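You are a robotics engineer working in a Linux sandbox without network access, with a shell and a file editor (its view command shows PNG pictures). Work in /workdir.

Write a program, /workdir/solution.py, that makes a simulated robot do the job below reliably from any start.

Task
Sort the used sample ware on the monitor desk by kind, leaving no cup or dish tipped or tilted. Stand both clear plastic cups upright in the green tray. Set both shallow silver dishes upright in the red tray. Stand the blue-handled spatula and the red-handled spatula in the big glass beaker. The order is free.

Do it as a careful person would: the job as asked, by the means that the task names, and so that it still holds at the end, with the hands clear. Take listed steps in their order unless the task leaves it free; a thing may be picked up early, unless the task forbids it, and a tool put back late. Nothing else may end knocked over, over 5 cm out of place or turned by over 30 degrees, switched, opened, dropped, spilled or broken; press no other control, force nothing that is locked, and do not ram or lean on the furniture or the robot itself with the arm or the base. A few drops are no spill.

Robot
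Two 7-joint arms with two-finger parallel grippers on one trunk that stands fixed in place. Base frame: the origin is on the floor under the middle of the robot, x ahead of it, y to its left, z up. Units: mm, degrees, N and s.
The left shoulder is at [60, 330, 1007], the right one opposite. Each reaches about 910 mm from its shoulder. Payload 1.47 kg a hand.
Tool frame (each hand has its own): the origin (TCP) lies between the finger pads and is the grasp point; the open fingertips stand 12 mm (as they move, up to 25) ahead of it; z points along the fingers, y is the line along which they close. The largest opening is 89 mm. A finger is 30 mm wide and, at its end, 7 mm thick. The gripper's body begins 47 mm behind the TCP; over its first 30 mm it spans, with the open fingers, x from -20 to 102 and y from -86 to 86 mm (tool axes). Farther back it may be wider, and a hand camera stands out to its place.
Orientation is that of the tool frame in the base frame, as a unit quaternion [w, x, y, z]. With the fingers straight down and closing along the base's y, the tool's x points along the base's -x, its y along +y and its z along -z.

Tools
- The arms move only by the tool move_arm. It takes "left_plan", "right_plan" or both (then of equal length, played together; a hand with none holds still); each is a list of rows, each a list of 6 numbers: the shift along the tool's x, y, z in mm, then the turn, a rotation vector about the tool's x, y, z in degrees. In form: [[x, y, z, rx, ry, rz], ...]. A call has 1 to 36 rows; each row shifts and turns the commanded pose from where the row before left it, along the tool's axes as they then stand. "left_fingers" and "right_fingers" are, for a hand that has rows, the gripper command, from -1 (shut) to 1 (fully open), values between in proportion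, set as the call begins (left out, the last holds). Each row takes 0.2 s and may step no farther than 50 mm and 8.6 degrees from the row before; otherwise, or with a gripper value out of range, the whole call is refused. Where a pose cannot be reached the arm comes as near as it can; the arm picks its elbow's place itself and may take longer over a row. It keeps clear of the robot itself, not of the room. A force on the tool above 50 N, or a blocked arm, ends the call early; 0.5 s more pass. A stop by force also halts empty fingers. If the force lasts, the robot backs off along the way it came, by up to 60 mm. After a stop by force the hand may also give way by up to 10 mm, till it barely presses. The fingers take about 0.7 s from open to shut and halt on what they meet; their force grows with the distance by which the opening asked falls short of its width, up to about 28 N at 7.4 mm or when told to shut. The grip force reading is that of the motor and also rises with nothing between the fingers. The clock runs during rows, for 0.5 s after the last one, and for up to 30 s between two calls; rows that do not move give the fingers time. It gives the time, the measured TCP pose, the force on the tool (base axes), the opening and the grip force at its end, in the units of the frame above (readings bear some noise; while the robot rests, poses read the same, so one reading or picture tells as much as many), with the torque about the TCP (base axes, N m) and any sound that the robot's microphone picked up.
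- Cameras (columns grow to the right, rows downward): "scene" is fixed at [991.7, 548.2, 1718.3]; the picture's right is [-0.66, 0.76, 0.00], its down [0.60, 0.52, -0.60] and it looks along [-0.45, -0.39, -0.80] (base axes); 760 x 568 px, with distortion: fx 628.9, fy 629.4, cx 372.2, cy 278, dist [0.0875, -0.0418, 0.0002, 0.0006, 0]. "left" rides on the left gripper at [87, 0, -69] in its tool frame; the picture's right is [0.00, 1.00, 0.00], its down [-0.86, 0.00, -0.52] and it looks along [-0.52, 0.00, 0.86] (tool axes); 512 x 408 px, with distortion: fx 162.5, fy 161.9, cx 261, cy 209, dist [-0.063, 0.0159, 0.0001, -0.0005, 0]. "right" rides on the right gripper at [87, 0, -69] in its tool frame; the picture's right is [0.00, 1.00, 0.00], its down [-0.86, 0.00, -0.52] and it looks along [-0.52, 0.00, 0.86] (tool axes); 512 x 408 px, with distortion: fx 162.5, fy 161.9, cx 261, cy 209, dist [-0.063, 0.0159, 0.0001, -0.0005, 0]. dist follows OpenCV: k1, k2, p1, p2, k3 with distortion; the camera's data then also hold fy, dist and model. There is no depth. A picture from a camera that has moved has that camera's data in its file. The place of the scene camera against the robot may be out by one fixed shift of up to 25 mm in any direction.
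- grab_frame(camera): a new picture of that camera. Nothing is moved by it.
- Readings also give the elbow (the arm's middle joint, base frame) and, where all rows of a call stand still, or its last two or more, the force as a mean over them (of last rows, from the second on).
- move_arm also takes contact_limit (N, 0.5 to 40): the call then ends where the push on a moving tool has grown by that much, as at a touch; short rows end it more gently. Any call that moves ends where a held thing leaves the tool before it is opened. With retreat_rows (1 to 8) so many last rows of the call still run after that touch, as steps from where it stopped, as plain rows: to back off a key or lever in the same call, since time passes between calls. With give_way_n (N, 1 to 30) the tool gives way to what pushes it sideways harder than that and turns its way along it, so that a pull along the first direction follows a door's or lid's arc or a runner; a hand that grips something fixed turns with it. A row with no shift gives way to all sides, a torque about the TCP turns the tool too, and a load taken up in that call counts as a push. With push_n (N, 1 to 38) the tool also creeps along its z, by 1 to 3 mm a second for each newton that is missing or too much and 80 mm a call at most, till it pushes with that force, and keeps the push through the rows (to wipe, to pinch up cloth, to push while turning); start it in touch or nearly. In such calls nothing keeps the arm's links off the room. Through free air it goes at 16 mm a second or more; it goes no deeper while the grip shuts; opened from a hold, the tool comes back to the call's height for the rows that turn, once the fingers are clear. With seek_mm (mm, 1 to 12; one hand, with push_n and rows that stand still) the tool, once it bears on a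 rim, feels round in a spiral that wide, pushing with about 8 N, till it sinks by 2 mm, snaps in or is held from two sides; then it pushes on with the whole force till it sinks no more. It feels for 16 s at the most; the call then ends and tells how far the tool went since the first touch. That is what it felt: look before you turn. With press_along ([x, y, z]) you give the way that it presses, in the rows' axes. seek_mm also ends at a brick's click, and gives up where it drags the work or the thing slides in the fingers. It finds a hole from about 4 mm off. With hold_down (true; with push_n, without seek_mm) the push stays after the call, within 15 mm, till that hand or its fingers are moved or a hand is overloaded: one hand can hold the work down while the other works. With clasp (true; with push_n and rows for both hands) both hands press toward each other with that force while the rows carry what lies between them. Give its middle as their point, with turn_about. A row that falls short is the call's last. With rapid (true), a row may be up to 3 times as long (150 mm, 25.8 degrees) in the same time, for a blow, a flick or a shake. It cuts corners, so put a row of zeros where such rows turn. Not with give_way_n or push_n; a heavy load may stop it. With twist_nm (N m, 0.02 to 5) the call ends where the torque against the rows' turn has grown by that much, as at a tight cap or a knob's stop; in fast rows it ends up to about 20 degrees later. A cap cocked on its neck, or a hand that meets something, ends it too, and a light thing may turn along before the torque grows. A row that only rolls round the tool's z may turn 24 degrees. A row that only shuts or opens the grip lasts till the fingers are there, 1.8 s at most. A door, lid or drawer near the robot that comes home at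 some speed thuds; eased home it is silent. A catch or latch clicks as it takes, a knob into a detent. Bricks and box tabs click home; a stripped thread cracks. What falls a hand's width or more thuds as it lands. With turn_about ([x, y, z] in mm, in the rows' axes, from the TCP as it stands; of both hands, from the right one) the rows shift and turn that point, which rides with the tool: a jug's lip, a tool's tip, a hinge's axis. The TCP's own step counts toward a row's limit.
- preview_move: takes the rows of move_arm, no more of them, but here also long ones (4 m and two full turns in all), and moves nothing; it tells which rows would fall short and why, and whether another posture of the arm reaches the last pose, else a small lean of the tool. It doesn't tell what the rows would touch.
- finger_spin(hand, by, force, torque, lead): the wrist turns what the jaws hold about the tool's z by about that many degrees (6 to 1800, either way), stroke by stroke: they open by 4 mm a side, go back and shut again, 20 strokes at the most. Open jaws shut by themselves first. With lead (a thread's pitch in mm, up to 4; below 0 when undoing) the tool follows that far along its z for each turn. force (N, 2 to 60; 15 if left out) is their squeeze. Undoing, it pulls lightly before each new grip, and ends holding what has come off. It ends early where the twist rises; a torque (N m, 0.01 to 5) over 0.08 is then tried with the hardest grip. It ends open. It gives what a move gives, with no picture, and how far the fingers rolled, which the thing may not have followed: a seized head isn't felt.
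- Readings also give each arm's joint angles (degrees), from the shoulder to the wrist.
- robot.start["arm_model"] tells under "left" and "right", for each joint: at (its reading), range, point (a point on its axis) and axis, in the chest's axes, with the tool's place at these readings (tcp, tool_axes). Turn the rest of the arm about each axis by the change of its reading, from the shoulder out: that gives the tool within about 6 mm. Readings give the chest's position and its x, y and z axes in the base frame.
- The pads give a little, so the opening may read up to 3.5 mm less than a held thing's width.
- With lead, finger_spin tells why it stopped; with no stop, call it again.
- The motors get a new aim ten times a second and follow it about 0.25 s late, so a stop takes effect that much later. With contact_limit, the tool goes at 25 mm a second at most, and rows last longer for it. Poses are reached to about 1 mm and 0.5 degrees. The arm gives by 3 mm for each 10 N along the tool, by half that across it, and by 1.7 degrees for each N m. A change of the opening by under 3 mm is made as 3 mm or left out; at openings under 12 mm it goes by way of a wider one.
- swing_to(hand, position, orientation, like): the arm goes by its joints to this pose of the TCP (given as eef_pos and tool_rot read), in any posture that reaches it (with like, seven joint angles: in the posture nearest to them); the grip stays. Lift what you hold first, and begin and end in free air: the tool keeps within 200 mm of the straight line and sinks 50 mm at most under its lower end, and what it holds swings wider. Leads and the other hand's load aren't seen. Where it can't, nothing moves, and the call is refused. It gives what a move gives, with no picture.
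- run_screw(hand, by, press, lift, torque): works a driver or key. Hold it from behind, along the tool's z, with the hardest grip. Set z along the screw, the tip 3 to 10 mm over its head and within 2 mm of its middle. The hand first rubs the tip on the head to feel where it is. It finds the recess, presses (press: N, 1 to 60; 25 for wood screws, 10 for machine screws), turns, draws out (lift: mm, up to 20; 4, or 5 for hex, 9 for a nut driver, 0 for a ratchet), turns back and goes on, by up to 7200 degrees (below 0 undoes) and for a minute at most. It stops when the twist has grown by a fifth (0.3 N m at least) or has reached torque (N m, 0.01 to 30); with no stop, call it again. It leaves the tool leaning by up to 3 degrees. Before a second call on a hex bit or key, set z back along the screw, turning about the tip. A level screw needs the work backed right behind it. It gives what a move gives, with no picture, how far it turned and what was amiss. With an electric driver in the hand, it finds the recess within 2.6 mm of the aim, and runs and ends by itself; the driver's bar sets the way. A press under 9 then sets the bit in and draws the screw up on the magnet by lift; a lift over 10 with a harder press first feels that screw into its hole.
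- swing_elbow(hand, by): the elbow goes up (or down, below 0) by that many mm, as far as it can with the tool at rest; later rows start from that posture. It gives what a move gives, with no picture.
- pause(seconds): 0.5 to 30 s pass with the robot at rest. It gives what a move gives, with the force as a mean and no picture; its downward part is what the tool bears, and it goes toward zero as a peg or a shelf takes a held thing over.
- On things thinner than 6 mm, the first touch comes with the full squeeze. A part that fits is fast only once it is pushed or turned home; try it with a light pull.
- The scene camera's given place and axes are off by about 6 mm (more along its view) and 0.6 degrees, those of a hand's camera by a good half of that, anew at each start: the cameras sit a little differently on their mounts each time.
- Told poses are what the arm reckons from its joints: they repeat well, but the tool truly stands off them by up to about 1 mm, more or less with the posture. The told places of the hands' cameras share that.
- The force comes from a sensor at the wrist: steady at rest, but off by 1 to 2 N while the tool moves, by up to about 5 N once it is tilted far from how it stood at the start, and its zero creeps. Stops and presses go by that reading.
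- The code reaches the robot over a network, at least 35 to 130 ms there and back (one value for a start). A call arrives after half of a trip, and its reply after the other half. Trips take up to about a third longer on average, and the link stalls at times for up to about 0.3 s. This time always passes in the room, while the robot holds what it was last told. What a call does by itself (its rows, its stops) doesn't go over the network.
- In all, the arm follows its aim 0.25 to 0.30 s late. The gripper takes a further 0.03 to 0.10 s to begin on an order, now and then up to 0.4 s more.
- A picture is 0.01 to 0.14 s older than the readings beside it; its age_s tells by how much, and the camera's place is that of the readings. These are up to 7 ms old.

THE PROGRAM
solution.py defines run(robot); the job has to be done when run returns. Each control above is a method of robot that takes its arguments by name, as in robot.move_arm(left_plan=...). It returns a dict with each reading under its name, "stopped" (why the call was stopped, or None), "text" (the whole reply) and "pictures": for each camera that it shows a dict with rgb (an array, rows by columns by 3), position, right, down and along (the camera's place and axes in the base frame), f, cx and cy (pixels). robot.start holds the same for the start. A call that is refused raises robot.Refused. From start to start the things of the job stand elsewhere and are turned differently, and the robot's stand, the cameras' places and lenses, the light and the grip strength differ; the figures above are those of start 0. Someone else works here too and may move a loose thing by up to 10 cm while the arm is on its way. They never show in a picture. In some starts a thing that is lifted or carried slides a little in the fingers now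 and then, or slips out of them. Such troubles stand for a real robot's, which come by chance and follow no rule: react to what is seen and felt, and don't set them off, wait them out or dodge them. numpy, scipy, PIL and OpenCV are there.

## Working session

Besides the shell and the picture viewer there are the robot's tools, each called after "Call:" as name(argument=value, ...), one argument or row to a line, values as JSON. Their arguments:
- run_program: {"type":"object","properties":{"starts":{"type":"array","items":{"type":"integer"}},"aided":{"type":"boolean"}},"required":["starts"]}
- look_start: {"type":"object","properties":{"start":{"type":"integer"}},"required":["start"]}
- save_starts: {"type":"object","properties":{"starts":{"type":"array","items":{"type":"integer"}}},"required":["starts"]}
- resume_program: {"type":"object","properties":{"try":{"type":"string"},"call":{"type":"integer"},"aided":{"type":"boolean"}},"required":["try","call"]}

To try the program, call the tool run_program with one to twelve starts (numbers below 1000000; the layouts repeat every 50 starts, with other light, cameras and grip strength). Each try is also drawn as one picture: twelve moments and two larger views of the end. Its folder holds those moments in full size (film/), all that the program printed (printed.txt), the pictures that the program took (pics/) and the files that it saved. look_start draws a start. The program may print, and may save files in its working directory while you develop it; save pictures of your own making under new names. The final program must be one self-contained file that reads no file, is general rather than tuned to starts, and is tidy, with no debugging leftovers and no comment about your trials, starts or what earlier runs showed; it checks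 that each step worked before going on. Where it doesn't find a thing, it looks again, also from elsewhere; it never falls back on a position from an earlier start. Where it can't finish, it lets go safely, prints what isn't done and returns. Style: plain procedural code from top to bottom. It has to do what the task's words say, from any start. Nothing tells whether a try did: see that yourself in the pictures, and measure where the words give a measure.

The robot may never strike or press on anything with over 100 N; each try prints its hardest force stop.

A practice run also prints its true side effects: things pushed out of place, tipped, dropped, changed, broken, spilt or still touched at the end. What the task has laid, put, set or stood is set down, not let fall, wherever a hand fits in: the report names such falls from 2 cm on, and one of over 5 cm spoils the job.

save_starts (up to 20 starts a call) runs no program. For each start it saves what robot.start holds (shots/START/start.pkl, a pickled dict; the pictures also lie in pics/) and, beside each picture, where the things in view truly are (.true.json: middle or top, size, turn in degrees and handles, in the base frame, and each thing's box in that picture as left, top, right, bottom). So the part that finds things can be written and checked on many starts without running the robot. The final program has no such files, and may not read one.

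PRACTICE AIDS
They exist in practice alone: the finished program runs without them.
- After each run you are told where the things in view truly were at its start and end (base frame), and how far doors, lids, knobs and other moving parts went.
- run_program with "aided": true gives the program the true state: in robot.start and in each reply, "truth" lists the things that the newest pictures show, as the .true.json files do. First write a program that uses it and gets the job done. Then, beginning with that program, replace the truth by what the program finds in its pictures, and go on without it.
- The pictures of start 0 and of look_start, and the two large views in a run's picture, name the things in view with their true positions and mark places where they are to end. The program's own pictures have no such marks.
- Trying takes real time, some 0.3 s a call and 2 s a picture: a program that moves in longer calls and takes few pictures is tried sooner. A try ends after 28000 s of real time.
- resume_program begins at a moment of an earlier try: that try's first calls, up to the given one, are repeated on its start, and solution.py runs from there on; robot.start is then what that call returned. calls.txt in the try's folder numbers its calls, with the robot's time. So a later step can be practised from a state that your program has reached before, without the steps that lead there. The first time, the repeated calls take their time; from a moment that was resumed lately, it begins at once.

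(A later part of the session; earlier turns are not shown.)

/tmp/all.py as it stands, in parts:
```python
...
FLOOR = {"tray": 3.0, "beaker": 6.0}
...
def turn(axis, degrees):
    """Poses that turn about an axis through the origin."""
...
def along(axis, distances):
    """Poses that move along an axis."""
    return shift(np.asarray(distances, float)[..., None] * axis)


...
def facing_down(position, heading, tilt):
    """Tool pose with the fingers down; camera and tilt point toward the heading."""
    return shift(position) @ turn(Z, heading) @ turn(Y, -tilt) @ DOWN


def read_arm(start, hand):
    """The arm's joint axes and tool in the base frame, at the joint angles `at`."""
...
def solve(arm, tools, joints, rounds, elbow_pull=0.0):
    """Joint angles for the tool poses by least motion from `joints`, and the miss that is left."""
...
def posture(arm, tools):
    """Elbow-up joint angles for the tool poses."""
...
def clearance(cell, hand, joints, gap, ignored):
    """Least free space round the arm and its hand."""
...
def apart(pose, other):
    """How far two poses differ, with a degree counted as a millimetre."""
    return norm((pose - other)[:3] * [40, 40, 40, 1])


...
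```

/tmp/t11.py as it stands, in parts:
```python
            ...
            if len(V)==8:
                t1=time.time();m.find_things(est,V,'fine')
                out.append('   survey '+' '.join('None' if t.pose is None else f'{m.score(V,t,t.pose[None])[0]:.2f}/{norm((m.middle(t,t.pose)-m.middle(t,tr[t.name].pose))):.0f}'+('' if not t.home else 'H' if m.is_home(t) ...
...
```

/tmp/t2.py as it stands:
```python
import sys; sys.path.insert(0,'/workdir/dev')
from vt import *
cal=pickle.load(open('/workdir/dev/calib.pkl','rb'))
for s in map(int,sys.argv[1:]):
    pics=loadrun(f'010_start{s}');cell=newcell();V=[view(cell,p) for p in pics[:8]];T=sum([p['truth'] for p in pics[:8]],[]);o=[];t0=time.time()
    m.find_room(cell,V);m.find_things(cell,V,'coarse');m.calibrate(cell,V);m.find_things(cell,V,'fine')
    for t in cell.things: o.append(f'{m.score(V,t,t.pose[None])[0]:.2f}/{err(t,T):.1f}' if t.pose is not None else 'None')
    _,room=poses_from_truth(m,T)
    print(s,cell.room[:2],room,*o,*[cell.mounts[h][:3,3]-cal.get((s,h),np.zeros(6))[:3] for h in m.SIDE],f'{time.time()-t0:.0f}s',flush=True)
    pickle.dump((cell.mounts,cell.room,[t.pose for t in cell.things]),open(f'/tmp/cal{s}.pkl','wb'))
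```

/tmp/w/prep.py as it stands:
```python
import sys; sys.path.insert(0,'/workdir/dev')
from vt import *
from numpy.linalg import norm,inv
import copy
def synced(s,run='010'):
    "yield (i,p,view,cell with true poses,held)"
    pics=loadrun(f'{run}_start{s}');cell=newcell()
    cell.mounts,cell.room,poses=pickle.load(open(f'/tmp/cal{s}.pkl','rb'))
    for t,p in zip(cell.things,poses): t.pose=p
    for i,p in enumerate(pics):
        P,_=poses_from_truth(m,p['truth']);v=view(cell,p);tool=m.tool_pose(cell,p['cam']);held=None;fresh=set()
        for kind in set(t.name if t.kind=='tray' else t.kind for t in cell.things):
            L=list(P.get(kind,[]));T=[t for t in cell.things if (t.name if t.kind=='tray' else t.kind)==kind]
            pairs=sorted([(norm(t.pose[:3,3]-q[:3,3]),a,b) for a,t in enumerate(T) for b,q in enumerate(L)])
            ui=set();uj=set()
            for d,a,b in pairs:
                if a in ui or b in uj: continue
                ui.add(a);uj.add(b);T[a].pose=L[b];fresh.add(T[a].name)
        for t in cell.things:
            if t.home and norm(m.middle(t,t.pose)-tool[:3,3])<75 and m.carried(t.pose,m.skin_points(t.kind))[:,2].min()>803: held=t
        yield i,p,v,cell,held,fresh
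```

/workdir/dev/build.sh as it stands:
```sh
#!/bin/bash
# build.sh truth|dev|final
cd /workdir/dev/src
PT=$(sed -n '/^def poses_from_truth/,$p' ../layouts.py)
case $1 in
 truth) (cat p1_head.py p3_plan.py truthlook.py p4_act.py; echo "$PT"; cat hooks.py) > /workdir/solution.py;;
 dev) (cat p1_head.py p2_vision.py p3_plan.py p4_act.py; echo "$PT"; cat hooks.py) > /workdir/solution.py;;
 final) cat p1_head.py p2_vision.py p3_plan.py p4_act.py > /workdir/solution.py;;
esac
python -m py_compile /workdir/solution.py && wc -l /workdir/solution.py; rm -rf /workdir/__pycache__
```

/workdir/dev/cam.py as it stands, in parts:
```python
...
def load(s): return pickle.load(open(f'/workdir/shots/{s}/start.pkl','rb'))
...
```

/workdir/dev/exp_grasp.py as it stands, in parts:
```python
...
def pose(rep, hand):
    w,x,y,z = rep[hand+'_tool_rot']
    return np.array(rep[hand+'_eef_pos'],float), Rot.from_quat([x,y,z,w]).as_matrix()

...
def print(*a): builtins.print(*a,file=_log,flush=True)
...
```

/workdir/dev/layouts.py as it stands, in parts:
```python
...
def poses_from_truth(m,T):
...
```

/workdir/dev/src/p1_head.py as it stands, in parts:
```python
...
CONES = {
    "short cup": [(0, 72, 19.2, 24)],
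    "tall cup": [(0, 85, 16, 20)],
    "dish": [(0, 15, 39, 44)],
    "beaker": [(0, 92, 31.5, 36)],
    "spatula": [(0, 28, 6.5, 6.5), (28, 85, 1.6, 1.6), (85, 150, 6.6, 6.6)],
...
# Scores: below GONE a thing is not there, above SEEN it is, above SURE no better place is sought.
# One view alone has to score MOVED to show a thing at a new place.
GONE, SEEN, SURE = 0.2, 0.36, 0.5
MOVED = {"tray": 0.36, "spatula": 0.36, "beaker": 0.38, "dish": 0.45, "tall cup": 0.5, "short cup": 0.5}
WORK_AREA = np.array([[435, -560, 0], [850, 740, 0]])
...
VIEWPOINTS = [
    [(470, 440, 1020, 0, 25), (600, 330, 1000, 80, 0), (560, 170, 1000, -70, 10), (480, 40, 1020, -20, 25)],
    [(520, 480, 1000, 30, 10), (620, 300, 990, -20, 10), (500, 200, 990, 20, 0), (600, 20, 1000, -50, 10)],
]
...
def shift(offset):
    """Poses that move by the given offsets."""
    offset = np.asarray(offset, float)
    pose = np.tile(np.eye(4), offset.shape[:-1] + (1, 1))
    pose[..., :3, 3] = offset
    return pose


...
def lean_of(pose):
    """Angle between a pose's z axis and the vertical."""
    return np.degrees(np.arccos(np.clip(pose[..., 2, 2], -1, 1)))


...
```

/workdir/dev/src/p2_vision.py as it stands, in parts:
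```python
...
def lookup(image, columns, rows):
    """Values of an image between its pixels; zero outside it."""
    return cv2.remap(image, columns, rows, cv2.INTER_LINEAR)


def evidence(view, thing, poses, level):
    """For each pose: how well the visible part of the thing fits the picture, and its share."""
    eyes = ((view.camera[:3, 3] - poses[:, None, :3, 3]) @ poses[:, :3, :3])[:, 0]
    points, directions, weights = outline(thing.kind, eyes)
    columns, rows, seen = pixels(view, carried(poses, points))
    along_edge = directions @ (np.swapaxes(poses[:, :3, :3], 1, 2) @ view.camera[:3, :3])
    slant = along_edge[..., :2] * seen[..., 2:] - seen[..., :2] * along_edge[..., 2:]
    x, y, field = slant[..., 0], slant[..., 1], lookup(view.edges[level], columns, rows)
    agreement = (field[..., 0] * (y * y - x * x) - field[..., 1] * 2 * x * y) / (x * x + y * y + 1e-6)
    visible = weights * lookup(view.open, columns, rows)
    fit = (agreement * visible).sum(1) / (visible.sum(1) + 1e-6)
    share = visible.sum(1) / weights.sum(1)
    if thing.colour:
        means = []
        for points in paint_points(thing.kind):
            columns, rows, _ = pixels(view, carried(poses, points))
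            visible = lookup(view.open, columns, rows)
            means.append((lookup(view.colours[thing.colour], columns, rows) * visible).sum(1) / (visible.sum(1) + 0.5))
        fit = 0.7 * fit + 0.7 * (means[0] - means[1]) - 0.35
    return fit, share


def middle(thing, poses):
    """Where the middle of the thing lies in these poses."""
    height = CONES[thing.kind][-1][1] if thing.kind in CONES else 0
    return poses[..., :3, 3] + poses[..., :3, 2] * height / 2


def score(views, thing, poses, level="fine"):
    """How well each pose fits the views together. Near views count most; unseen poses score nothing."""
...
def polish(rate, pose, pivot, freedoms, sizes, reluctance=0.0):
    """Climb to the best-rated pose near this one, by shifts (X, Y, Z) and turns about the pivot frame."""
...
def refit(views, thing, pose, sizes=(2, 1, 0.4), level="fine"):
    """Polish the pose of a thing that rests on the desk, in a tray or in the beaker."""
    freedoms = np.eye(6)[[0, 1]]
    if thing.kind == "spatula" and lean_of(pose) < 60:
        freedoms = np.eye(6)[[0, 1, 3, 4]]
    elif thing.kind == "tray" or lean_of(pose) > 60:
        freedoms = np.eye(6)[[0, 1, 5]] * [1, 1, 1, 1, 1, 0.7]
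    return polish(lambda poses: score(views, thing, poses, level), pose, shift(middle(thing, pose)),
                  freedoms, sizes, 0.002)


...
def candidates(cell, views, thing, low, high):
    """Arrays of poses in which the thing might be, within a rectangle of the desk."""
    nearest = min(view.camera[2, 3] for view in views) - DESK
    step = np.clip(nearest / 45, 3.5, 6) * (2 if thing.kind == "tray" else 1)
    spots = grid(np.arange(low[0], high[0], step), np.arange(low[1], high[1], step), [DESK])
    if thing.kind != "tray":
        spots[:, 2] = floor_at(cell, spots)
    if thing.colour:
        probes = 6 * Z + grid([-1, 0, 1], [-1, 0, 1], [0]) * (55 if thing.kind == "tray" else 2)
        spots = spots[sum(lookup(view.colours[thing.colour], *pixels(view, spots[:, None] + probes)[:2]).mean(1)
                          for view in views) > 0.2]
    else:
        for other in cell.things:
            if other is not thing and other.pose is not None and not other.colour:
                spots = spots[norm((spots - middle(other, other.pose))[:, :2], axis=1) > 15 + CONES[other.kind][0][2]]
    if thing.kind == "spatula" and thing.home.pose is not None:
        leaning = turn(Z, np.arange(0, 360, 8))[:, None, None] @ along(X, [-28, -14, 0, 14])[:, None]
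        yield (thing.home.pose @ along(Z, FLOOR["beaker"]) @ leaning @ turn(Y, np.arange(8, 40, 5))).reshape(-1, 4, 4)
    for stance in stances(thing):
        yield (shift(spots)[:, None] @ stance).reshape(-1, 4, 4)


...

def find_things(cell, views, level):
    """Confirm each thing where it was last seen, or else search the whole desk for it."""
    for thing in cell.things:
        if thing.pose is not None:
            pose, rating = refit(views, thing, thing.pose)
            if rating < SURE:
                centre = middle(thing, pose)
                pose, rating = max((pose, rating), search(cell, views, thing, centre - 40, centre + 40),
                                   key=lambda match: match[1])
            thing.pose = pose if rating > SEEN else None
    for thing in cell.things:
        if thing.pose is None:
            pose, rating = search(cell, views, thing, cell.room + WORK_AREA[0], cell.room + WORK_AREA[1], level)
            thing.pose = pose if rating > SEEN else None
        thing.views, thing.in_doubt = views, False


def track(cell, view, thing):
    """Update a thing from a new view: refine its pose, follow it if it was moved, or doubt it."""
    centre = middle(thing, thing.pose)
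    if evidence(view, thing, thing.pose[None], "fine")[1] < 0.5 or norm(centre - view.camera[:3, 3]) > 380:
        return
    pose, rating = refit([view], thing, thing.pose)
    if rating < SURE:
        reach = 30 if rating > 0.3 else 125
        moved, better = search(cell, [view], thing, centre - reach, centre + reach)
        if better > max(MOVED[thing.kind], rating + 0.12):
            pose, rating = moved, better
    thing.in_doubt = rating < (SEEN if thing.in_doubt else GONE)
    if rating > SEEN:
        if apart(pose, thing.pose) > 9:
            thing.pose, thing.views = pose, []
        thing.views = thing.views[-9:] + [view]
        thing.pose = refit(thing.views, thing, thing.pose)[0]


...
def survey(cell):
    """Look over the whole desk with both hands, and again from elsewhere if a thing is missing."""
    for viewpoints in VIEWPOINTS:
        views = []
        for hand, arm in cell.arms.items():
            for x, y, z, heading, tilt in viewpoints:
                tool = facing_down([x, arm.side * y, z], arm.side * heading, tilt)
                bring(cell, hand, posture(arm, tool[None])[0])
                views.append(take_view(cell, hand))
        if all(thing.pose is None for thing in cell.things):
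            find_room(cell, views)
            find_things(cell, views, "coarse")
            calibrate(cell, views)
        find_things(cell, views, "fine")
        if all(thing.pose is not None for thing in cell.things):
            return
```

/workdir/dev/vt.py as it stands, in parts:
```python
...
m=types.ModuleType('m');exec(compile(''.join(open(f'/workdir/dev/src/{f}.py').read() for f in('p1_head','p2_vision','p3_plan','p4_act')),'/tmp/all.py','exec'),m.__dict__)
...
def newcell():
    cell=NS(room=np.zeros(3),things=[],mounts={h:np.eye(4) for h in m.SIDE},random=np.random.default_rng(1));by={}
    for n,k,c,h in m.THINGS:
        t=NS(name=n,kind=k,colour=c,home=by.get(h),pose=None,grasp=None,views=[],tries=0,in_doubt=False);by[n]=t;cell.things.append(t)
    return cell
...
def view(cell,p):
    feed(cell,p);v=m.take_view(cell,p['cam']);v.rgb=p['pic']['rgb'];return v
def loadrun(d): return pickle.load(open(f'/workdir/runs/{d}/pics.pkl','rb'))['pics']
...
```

View /workdir/dev/z.png

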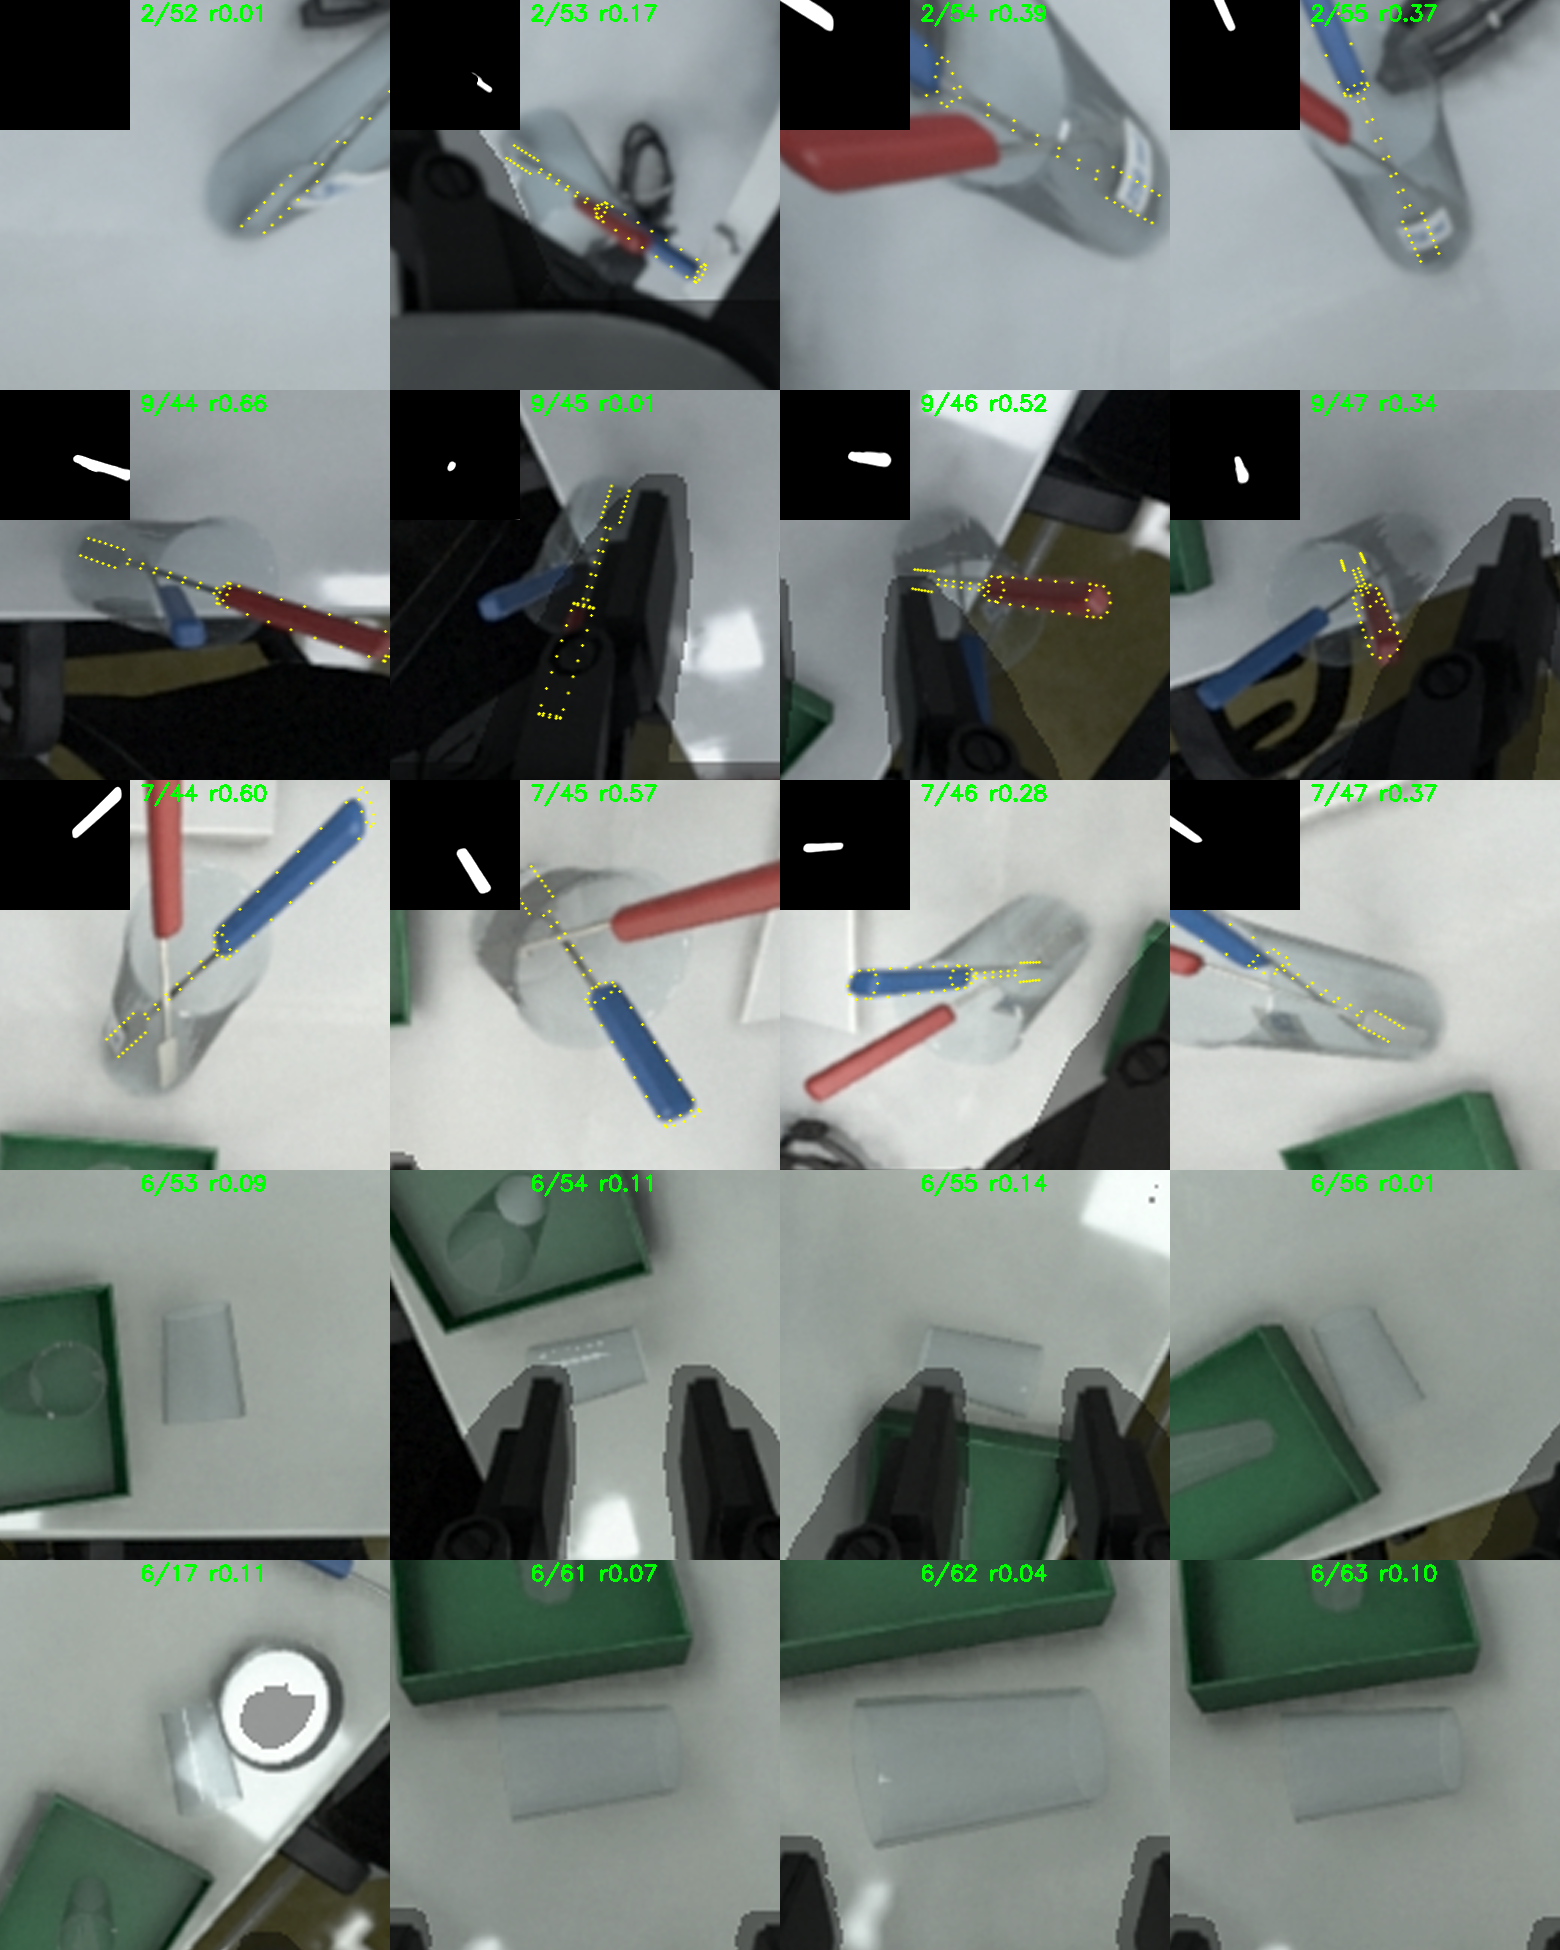

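```bash
cd /workdir/dev/src && cat > /tmp/sub.py <<'EOF'
def sub(f,a,b):
    f='/workdir/dev/src/'+f;s=open(f).read();assert s.count(a)==1,(f,a,s.count(a));open(f,'w').write(s.replace(a,b))
EOF
python - <<'EOF'
exec(open('/tmp/sub.py').read())
f='p2_vision.py'
sub(f,'''            means.append((lookup(view.colours[thing.colour], columns, rows) * visible).sum(1) / (visible.sum(1) + 0.5))
        fit = 0.7 * fit + 0.7 * (means[0] - means[1]) - 0.35
''','''            painted = lookup(view.colours[thing.colour], columns, rows) * visible
            means.append(painted.sum(1) / (visible.sum(1) + 0.5))
            share = np.minimum(share, 1.5 * visible.mean(1))
        fit = 0.7 * fit + 0.7 * (means[0] - means[1]) - 0.27
''')
sub(f,'''    """Where the middle of the thing lies in these poses."""
    height = CONES[thing.kind][-1][1] if thing.kind in CONES else 0
    return poses[..., :3, 3] + poses[..., :3, 2] * height / 2
''','''    """Where the middle of the thing, or of a spatula's handle, lies in these poses."""
    height = np.mean(CONES[thing.kind][-1][:2]) if thing.kind in CONES else 0
    return poses[..., :3, 3] + poses[..., :3, 2] * height
''')
sub(f,'''    freedoms = np.eye(6)[[0, 1]]
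    if thing.kind == "spatula" and lean_of(pose) < 60:
        freedoms = np.eye(6)[[0, 1, 3, 4]]
    elif thing.kind == "tray" or lean_of(pose) > 60:
        freedoms = np.eye(6)[[0, 1, 5]] * [1, 1, 1, 1, 1, 0.7]
    return polish(lambda poses: score(views, thing, poses, level), pose, shift(middle(thing, pose)),
                  freedoms, sizes, 0.002)
''','''    freedoms, pivot = [0, 1], middle(thing, pose)
    if thing.kind == "spatula" and lean_of(pose) < 60:
        freedoms, pivot = [0, 1, 3, 4], pose[:3, 3]
    elif thing.kind == "tray" or lean_of(pose) > 60:
        freedoms = [0, 1, 5]
    return polish(lambda poses: score(views, thing, poses, level), pose, shift(pivot),
                  np.diag([1, 1, 1, 0.5, 0.5, 0.7])[freedoms], sizes, 0.002)
''')
sub(f,'def find_things(cell, views, level):','def find_things(cell, views, level, least):')
sub(f,'''            thing.pose = pose if rating > SEEN else None
    for thing''','''            thing.pose = pose if rating > least else None
    for thing''')
sub(f,'''            thing.pose = pose if rating > SEEN else None
        thing.views''','''            thing.pose = pose if rating > least else None
        thing.views''')
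sub(f,'''    centre = middle(thing, thing.pose)
    if evidence(view, thing, thing.pose[None], "fine")[1] < 0.5 or norm(centre - view.camera[:3, 3]) > 380:
        return
''','''    centre = middle(thing, thing.pose)
    distance = norm(centre - view.camera[:3, 3])
    if distance > 380 or evidence(view, thing, thing.pose[None], "fine")[1] < 0.5:
        return
''')
sub(f,'reach = 30 if rating > 0.3 else 125','reach = 125 if rating < 0.3 or thing.kind == "tray" else 35')
sub(f,'if apart(pose, thing.pose) > 9:','if apart(pose, thing.pose) > 4 + distance / 45:')
sub(f,'''    for viewpoints in VIEWPOINTS:
        views = []
''','''    views = []
    for viewpoints, least in zip(VIEWPOINTS, (SEEN, FAINT)):
''')
sub(f,'find_things(cell, views, "coarse")','find_things(cell, views, "coarse", least)')
sub(f,'find_things(cell, views, "fine")','find_things(cell, views, "fine", least)')
sub('p1_head.py','''# One view alone has to score MOVED to show a thing at a new place.
GONE, SEEN, SURE = 0.2, 0.36, 0.5
MOVED = {"tray": 0.36, "spatula": 0.36,''','''# FAINT will do after a second survey. One view alone has to score MOVED to show a thing at a new place.
GONE, FAINT, SEEN, SURE = 0.2, 0.27, 0.36, 0.5
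MOVED = {"tray": 0.42, "spatula": 0.42,''')
EOF
sed -i "s/m.find_things(est,V,'fine')/m.find_things(est,V,'fine',.36)/" /tmp/t11.py
sed -i "s/m.find_things(cell,V,'coarse')/m.find_things(cell,V,'coarse',.36)/;s/m.find_things(cell,V,'fine')/m.find_things(cell,V,'fine',.36)/" /tmp/t2.py
export OMP_NUM_THREADS=1 OPENBLAS_NUM_THREADS=1; cd /tmp/w
(python /tmp/t11.py 1 2 3 4 5 6 > a.txt 2>&1 & python /tmp/t11.py 7 8 9 10 11 12 > b.txt 2>&1; wait); cat a.txt b.txt | grep -v "r-\?0.0[0-9] rtrue" | cut -c1-170
```

```text
1 18s
   43 [right blue spatula] red spatula  e17 r0.69 rtrue0.60
   survey 0.91/2 0.90/1 0.59/1 0.56/2H 0.61/3H 0.67/1H 0.57/1H 0.61/20H 0.63/4H 1s
2 24s
   40 [left red spatula] blue spatula  e17 r0.65 rtrue0.55
   41 [right blue spatula] blue spatula  e27 r0.60 rtrue0.34
   43 [right blue spatula] blue spatula  e27 r0.15 rtrue0.04
   49 [right beaker blue spatula] blue spatula  e19 r0.69 rtrue0.53
   survey 0.94/2 0.89/1 0.50/2 0.57/3H 0.62/3H 0.66/2H 0.68/0H 0.65/3H None 2s
3 18s
   29 [right red tray second dish] blue spatula  e5 r0.59 rtrue0.53
   37 [left red spatula] blue spatula  e17 r0.65 rtrue0.68
   survey 0.90/2 0.75/2 0.52/1 0.55/1H 0.58/2H 0.67/1H 0.64/1H 0.66/1H 0.74/1H 0s
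4 17s
   19 [left short cup] short cup DOUBT e0 r0.33 rtrue0.33
   20 [right first dish] short cup DOUBT e0 r0.24 rtrue0.24
   32 [left red spatula] short cup DOUBT e0 r0.13 rtrue0.13
   35 [left beaker red spatula] short cup DOUBT e0 r0.17 rtrue0.17
   37 [left red spatula] blue spatula  e39 r0.60 rtrue0.59
   42 [left beaker blue spatula] blue spatula  e39 r-0.10 rtrue0.00
   43 [left blue spatula] red spatula  e19 r0.64 rtrue0.64
   survey 0.95/1 0.93/2 0.51/1 0.57/2H 0.53/3H 0.53/4H 0.58/3H 0.57/9H 0.71/1H 0s
5 21s
   46 [left blue spatula] red spatula  e19 r0.59 rtrue0.58
   survey 0.99/2 0.94/1 0.54/2 0.59/2H 0.59/1H 0.63/1H 0.54/1H 0.60/10H 0.54/4H 1s
6 82s
   32 [left red spatula] blue spatula  e19 r0.28 rtrue-0.20
   41 [left red spatula] blue spatula  e14 r0.77 rtrue0.65
   52 [left blue spatula] red spatula  e19 r0.55 rtrue0.65
   52 [left blue spatula] blue spatula  e14 r0.69 rtrue0.56
   survey 0.96/2 0.85/2 0.57/1 0.56/1H 0.44/2 l86 0.60/1H 0.52/2H 0.71/4H 0.52/7H 51s
   63 [left short cup] blue spatula  e20 r0.46 rtrue0.25
   65 [left short cup] blue spatula  e20 r0.45 rtrue0.28
   survey 0.95/2 0.84/2 0.54/2 0.59/1H 0.40/1 l86 0.61/1H 0.51/2H 0.70/4H 0.64/3H 2s
7 21s
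   37 [left red spatula] blue spatula  e19 r0.65 rtrue0.46
   43 [left blue spatula] red spatula  e24 r0.63 rtrue0.37
   43 [left blue spatula] blue spatula  e39 r0.57 rtrue0.14
   survey 0.79/2 0.89/2 0.47/2 0.47/1H 0.50/3H 0.55/1H 0.51/2H 0.64/4H 0.47/2H 2s
8 20s
   39 [left red spatula] blue spatula  e27 r0.63 rtrue0.66
   43 [left blue spatula] blue spatula  e17 r0.63 rtrue0.55
   49 [left blue spatula] red spatula  e18 r0.60 rtrue0.63
   survey 0.91/2 0.86/0 0.51/1 0.48/4H 0.53/2H 0.55/2H 0.54/2H 0.65/2H 0.61/2H 1s
9 18s
   43 [left blue spatula] red spatula  e24 r0.67 rtrue0.58
   survey 0.93/0 0.85/3 0.48/1 0.52/1H 0.62/1H 0.63/1H 0.61/2H 0.45/2H 0.53/2H 1s
10 18s
   43 [left blue spatula] red spatula  e16 r0.65 rtrue0.59
   survey 0.91/2 0.90/1 0.50/2 0.46/4H 0.56/3H 0.57/2H 0.63/1H 0.54/8H 0.54/2H 0s
11 21s
   35 slid blue spatula 10 err 10
   41 [left beaker blue spatula] blue spatula  e20 r0.55 rtrue0.12
   42 [left beaker blue spatula] blue spatula  e20 r-0.21 rtrue0.31
   survey 0.85/1 0.91/1 0.53/1 0.56/1H 0.51/1H 0.56/0H 0.54/3H 0.69/0H 0.65/2H 1s
12 18s
   29 slid second dish 9 err 99
   29 [right red tray second dish] first dish  e6 r0.45 rtrue0.30
   30 [right red tray second dish] first dish  e6 r0.25 rtrue0.26
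   37 [right red spatula] blue spatula  e16 r0.77 rtrue0.59
   43 [left blue spatula] red spatula  e17 r0.61 rtrue0.68
   survey 0.99/1 0.95/2 0.55/1 0.63/2H 0.68/2H 0.53/3H 0.57/1H 0.54/8H 0.60/1H 1s
```

```bash
cat > /tmp/t13.py <<'EOF'
import sys; sys.path.insert(0,'/tmp/w')
from prep import *
for s in map(int,sys.argv[1:]):
    pics=loadrun(f'010_start{s}');T=sum([p['truth'] for p in pics[-8:]],[]);P,_=poses_from_truth(m,T);b=P['beaker'][0]
    for q in P['spatula']:
        f=q[:3,3]-b[:3,3];a=q[:3,2];rim=f+a*(92-f[2])/a[2]
        print(s,'foot r %.0f z %.0f'%(norm(f[:2]),f[2]),'rim r %.1f'%norm(rim[:2]),'lean %.0f'%m.lean_of(q),'along %.0f'%((92-f[2])/a[2]))
EOF
python /tmp/t13.py 1 2 3 4 5 6 7 8 9 10 11 12
```

```text
1 foot r 32 z 8 rim r 25.4 lean 34 along 101
1 foot r 30 z 7 rim r 25.1 lean 33 along 101
2 foot r 31 z 8 rim r 26.0 lean 34 along 101
2 foot r 32 z 8 rim r 25.3 lean 34 along 101
3 foot r 31 z 8 rim r 25.8 lean 34 along 101
3 foot r 31 z 7 rim r 26.2 lean 34 along 102
4 foot r 31 z 8 rim r 25.5 lean 34 along 101
4 foot r 31 z 7 rim r 26.2 lean 34 along 102
5 foot r 31 z 7 rim r 26.2 lean 34 along 102
5 foot r 30 z 7 rim r 25.1 lean 33 along 101
6 foot r 29 z 7 rim r 26.0 lean 33 along 101
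6 foot r 30 z 8 rim r 24.8 lean 33 along 100
7 foot r 31 z 8 rim r 26.0 lean 34 along 101
7 foot r 32 z 7 rim r 25.6 lean 34 along 102
8 foot r 31 z 8 rim r 25.6 lean 34 along 101
8 foot r 31 z 7 rim r 26.2 lean 34 along 102
9 foot r 32 z 7 rim r 25.7 lean 34 along 102
9 foot r 29 z 7 rim r 25.7 lean 33 along 101
10 foot r 31 z 8 rim r 25.9 lean 34 along 101
10 foot r 31 z 7 rim r 24.4 lean 33 along 101
11 foot r 30 z 7 rim r 26.0 lean 33 along 101
11 foot r 32 z 7 rim r 25.5 lean 34 along 102
12 foot r 32 z 7 rim r 25.7 lean 34 along 102
12 foot r 30 z 7 rim r 24.9 lean 33 along 101
```

```bash
cd /workdir/dev/src && python - <<'EOF'
exec(open('/tmp/sub.py').read())
f='p2_vision.py'
sub(f,'''    freedoms, pivot = [0, 1], middle(thing, pose)
    if thing.kind == "spatula" and lean_of(pose) < 60:
        freedoms, pivot = [0, 1, 3, 4], pose[:3, 3]
    elif thing.kind == "tray" or lean_of(pose) > 60:
        freedoms = [0, 1, 5]
    return polish(lambda poses: score(views, thing, poses, level), pose, shift(pivot),
                  np.diag([1, 1, 1, 0.5, 0.5, 0.7])[freedoms], sizes, 0.002)
''','''    freedoms = np.eye(6)[[0, 1, 5] if thing.kind == "tray" or lean_of(pose) > 5 else [0, 1]]
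    return polish(lambda poses: score(views, thing, poses, level), pose, shift(middle(thing, pose)),
                  freedoms * [1, 1, 1, 1, 1, 0.7], sizes, 0.002)
''')
sub(f,'''        leaning = turn(Z, np.arange(0, 360, 8))[:, None, None] @ along(X, [-28, -14, 0, 14])[:, None]
        yield (thing.home.pose @ along(Z, FLOOR["beaker"]) @ leaning @ turn(Y, np.arange(8, 40, 5))).reshape(-1, 4, 4)
''','''        for foot in (-31, -10):
            on_rim = shift([foot, 0, 7]) @ turn(Y, np.degrees(np.arctan2(26 - foot, 85)))
            yield thing.home.pose @ turn(Z, np.arange(0, 360, 4)) @ on_rim
''')
sub(f,'''    if rating < SURE:
        reach = 125''','''    if rating < SURE or thing.in_doubt:
        reach = 125''')
sub(f,'rating + 0.12):','rating + (0 if thing.in_doubt else 0.12)):')
sub(f,'if apart(pose, thing.pose) > 4 + distance / 45:','''gain = rating - score([view], thing, thing.pose[None])[0]
        if apart(pose, thing.pose) > 4 + distance / 45 and gain > 0.15:''')
EOF
export OMP_NUM_THREADS=1 OPENBLAS_NUM_THREADS=1; cd /tmp/w
(python /tmp/t11.py 1 2 3 4 5  > a.txt 2>&1 & python /tmp/t11.py 7 8 9 10 11 12 > b.txt 2>&1; wait); cat a.txt b.txt | grep -v "r-\?0.0[0-9] rtrue" | cut -c1-170
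```

```text
1 18s
   43 [right blue spatula] red spatula  e15 r0.67 rtrue0.60
   survey 0.91/2 0.90/1 0.59/1 0.56/2H 0.61/3H 0.67/1H 0.57/1H 0.57/16H 0.62/2H 0s
2 17s
   40 [left red spatula] blue spatula  e16 r0.64 rtrue0.55
   41 [right blue spatula] blue spatula  e16 r0.30 rtrue0.34
   49 [right beaker blue spatula] blue spatula  e15 r0.51 rtrue0.53
   survey 0.94/2 0.89/1 0.50/2 0.57/3H 0.62/3H 0.66/2H 0.68/0H 0.65/3H None 1s
3 16s
   37 [left red spatula] blue spatula  e18 r0.64 rtrue0.68
   survey 0.90/2 0.75/2 0.52/1 0.55/1H 0.58/2H 0.67/1H 0.64/1H 0.60/1H 0.65/1H 0s
4 14s
   19 [left short cup] short cup DOUBT e0 r0.33 rtrue0.33
   20 [right first dish] short cup DOUBT e0 r0.24 rtrue0.24
   32 [left red spatula] short cup DOUBT e0 r0.13 rtrue0.13
   35 [left beaker red spatula] short cup DOUBT e0 r0.17 rtrue0.17
   survey 0.95/1 0.93/2 0.51/1 0.57/2H 0.53/3H 0.53/4H 0.58/3H 0.63/1H 0.67/2H 0s
5 16s
   40 [left red spatula] blue spatula  e14 r0.76 rtrue0.61
   46 [left blue spatula] blue spatula  e14 r0.48 rtrue0.09
   survey 0.99/2 0.94/1 0.54/2 0.59/2H 0.59/1H 0.63/1H 0.54/1H 0.61/6H 0.56/1H 1s
7 18s
   survey 0.79/2 0.89/2 0.47/2 0.47/1H 0.50/3H 0.55/1H 0.51/2H 0.56/3H 0.46/2H 1s
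8 14s
   survey 0.91/2 0.86/0 0.51/1 0.48/4H 0.53/2H 0.55/2H 0.54/2H 0.65/2H 0.61/2H 0s
9 15s
   survey 0.93/0 0.85/3 0.48/1 0.52/1H 0.62/1H 0.63/1H 0.61/2H 0.44/1H 0.50/2H 1s
10 15s
   survey 0.91/2 0.90/1 0.50/2 0.46/4H 0.56/3H 0.57/2H 0.63/1H 0.61/1H 0.53/3H 0s
11 15s
   35 slid blue spatula 10 err 10
   43 [left blue spatula] blue spatula  e19 r0.44 rtrue0.06
   survey 0.85/1 0.91/1 0.53/1 0.56/1H 0.51/1H 0.56/0H 0.54/3H 0.69/1H 0.50/5H 1s
12 14s
   29 slid second dish 9 err 99
   29 [right red tray second dish] first dish  e6 r0.45 rtrue0.30
   30 [right red tray second dish] first dish  e6 r0.25 rtrue0.26
   37 [right red spatula] blue spatula  e16 r0.77 rtrue0.59
   survey 0.99/1 0.95/2 0.55/1 0.63/2H 0.68/2H 0.53/3H 0.57/1H 0.63/1H 0.60/1H 0s
```

```bash
cd /workdir/dev/src && python - <<'EOF'
exec(open('/tmp/sub.py').read())
f='p2_vision.py'
sub(f,'if better > max(MOVED[thing.kind], rating + (0 if thing.in_doubt else 0.12)):','if better > MOVED[thing.kind] and (thing.in_doubt or better > rating + 0.12):')
sub(f,'if apart(pose, thing.pose) > 4 + distance / 45 and gain > 0.15:','if not thing.views or apart(pose, thing.pose) > 4 + distance / 45 and gain > 0.15:')
EOF
export OMP_NUM_THREADS=1 OPENBLAS_NUM_THREADS=1; cd /tmp/w
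cat > /tmp/t14.py <<'EOF'
import sys; sys.path.insert(0,'/workdir/dev')
from vt import *
S=pickle.load(open('/workdir/shots/0/start.pkl','rb'));cell=newcell();cell.arms={h:m.read_arm(S,h) for h in m.SIDE}
for vp in m.VIEWPOINTS:
  for h,arm in cell.arms.items():
    for x,y,z,a,t in vp:
        T=m.facing_down([x,arm.side*y,z],arm.side*a,t)[None];q=m.posture(arm,T);o=[]
        for room in((0,0),(-50,0),(-50,-50),(0,-100),(-100,-100),(50,50),(50,-100),(0,100)):
            cell.room=np.r_[room,0];o.append(m.clearance(cell,h,q,89,None)[0])
        print(h,(x,y,z,a,t),q[0].round(),'miss %.1f'%m.solve(arm,T,q,1)[1][0],np.array(o).round())
EOF
python /tmp/t14.py
(python /tmp/t11.py 1 2 3 4 5  > a.txt 2>&1 & python /tmp/t11.py 7 8 9 10 11 12 > b.txt 2>&1; wait); cat a.txt b.txt | grep -v "r-\?0.0[0-9] rtrue" | cut -c1-170
```

```text
left (470, 440, 1020, 0, 25) [-16. -27.  -1. 143.  10.  41. -24.] miss 0.0 [110. 130. 103.  57.  91. 123.  30. 140.]
left (600, 330, 1000, 80, 0) [-0. 12.  0. 96.  0. 72. 80.] miss 0.0 [134.  84.  84. 134.  34. 184. 184. 134.]
left (560, 170, 1000, -70, 10) [ 15.   5.  -0. 107.   9.  62. -59.] miss 0.0 [181. 131. 131. 181.  81. 166. 178. 181.]
left (480, 40, 1020, -20, 25) [ 36. -10.   1. 128. -11.  39.  24.] miss 0.0 [ 99. 116. 116.  99. 144.  88.  88.  99.]
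right (470, 440, 1020, 0, 25) [-16. -27.  -1. 143.  10.  41. -24.] miss 0.0 [117.  93. 103. 117. 125. 152.  98. 117.]
right (600, 330, 1000, 80, 0) [ 0. 12.  0. 96. -0. 72. 80.] miss 0.0 [145. 139. 175. 175. 175. 117. 176.  53.]
right (560, 170, 1000, -70, 10) [ 15.   5.  -0. 107.   9.  62. -59.] miss 0.0 [191. 180. 164. 188. 109. 166. 166. 195.]
right (480, 40, 1020, -20, 25) [ 36. -10.   1. 127. -11.  39.  24.] miss 0.0 [ 99. 116. 116.  99. 144.  88.  88.  99.]
left (520, 480, 1000, 30, 10) [-17.  -6.   0. 120.  -3.  55.  14.] miss 0.0 [124. 160. 145. 112. 113. 116.  63. 186.]
left (620, 300, 990, -20, 10) [  2.  10.  -0. 104.   4.  57. -20.] miss 0.0 [108.  58.  58. 108.   8. 158. 158. 108.]
left (500, 200, 990, 20, 0) [ 16.  -3.   0. 116.   0.  67.  36.] miss 0.0 [181. 163. 163. 192. 113. 136. 165. 179.]
left (600, 20, 1000, -50, 10) [ 29.  22.  -0.  86.   4.  63. -23.] miss 0.0 [150. 100.  99. 149.  49. 153. 187. 152.]
right (520, 480, 1000, 30, 10) [-17.  -6.   0. 120.  -3.  55.  14.] miss 0.0 [ 77.  45.  69. 100.  88.  85. 130.  53.]
right (620, 300, 990, -20, 10) [  2.  10.  -0. 104.   4.  57. -20.] miss 0.0 [143. 143. 180. 180. 138.  99. 180.  65.]
right (500, 200, 990, 20, 0) [ 16.  -3.   0. 116.  -0.  67.  36.] miss 0.0 [179. 200. 195. 179. 154. 136. 136. 155.]
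right (600, 20, 1000, -50, 10) [ 29.  22.  -0.  86.   4.  63. -23.] miss 0.0 [149.  99.  99. 149.  49. 155. 152. 156.]
1 16s
   survey 0.91/2 0.90/1 0.59/1 0.56/2H 0.62/3H 0.70/1H 0.59/1H 0.55/1H 0.62/2H 0s
2 19s
   survey 0.94/2 0.89/1 0.50/2 0.57/3H 0.62/3H 0.69/2H 0.71/1H 0.65/3H None 1s
3 14s
   survey 0.90/2 0.75/2 0.52/1 0.55/1H 0.58/2H 0.67/2H 0.64/2H 0.60/1H 0.65/1H 0s
4 16s
   19 [left short cup] short cup DOUBT e0 r0.33 rtrue0.33
   20 [right first dish] short cup DOUBT e0 r0.24 rtrue0.24
   32 [left red spatula] short cup DOUBT e0 r0.13 rtrue0.13
   35 [left beaker red spatula] short cup DOUBT e0 r0.17 rtrue0.17
   survey 0.95/1 0.93/2 0.51/1 0.57/2H 0.53/3H 0.54/4H 0.60/3H 0.63/1H 0.67/2H 0s
5 17s
   46 [left blue spatula] blue spatula  e14 r0.48 rtrue0.09
   survey 0.99/2 0.94/1 0.54/2 0.59/2H 0.59/1H 0.66/1H 0.55/2H 0.61/6H 0.56/1H 1s
7 20s
   survey 0.79/2 0.89/2 0.47/2 0.47/1H 0.50/3H 0.56/2H 0.53/3H 0.56/3H 0.46/2H 1s
8 17s
   survey 0.91/2 0.86/0 0.51/1 0.48/4H 0.53/2H 0.58/2H 0.55/2H 0.65/2H 0.61/2H 0s
9 18s
   survey 0.93/0 0.85/3 0.48/1 0.52/1H 0.62/1H 0.67/2H 0.64/2H 0.44/1H 0.50/2H 2s
10 16s
   survey 0.91/2 0.90/1 0.50/2 0.46/4H 0.56/3H 0.59/2H 0.64/1H 0.61/1H 0.53/3H 0s
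11 18s
   35 slid blue spatula 10 err 10
   43 [left blue spatula] blue spatula  e19 r0.44 rtrue0.06
   survey 0.85/1 0.91/1 0.53/1 0.56/1H 0.51/1H 0.57/1H 0.56/3H 0.69/1H 0.50/5H 0s
12 14s
   29 slid second dish 9 err 99
   survey 0.99/1 0.95/2 0.55/1 0.63/2H 0.68/2H 0.53/3H 0.60/1H 0.63/1H 0.65/1H 0s
```

```bash
cd /workdir/dev && sed -i 's/(620, 300, 990, -20, 10)/(600, 300, 990, -20, 10)/' src/p1_head.py && ./build.sh dev
```

```text
1096 /workdir/solution.py
```

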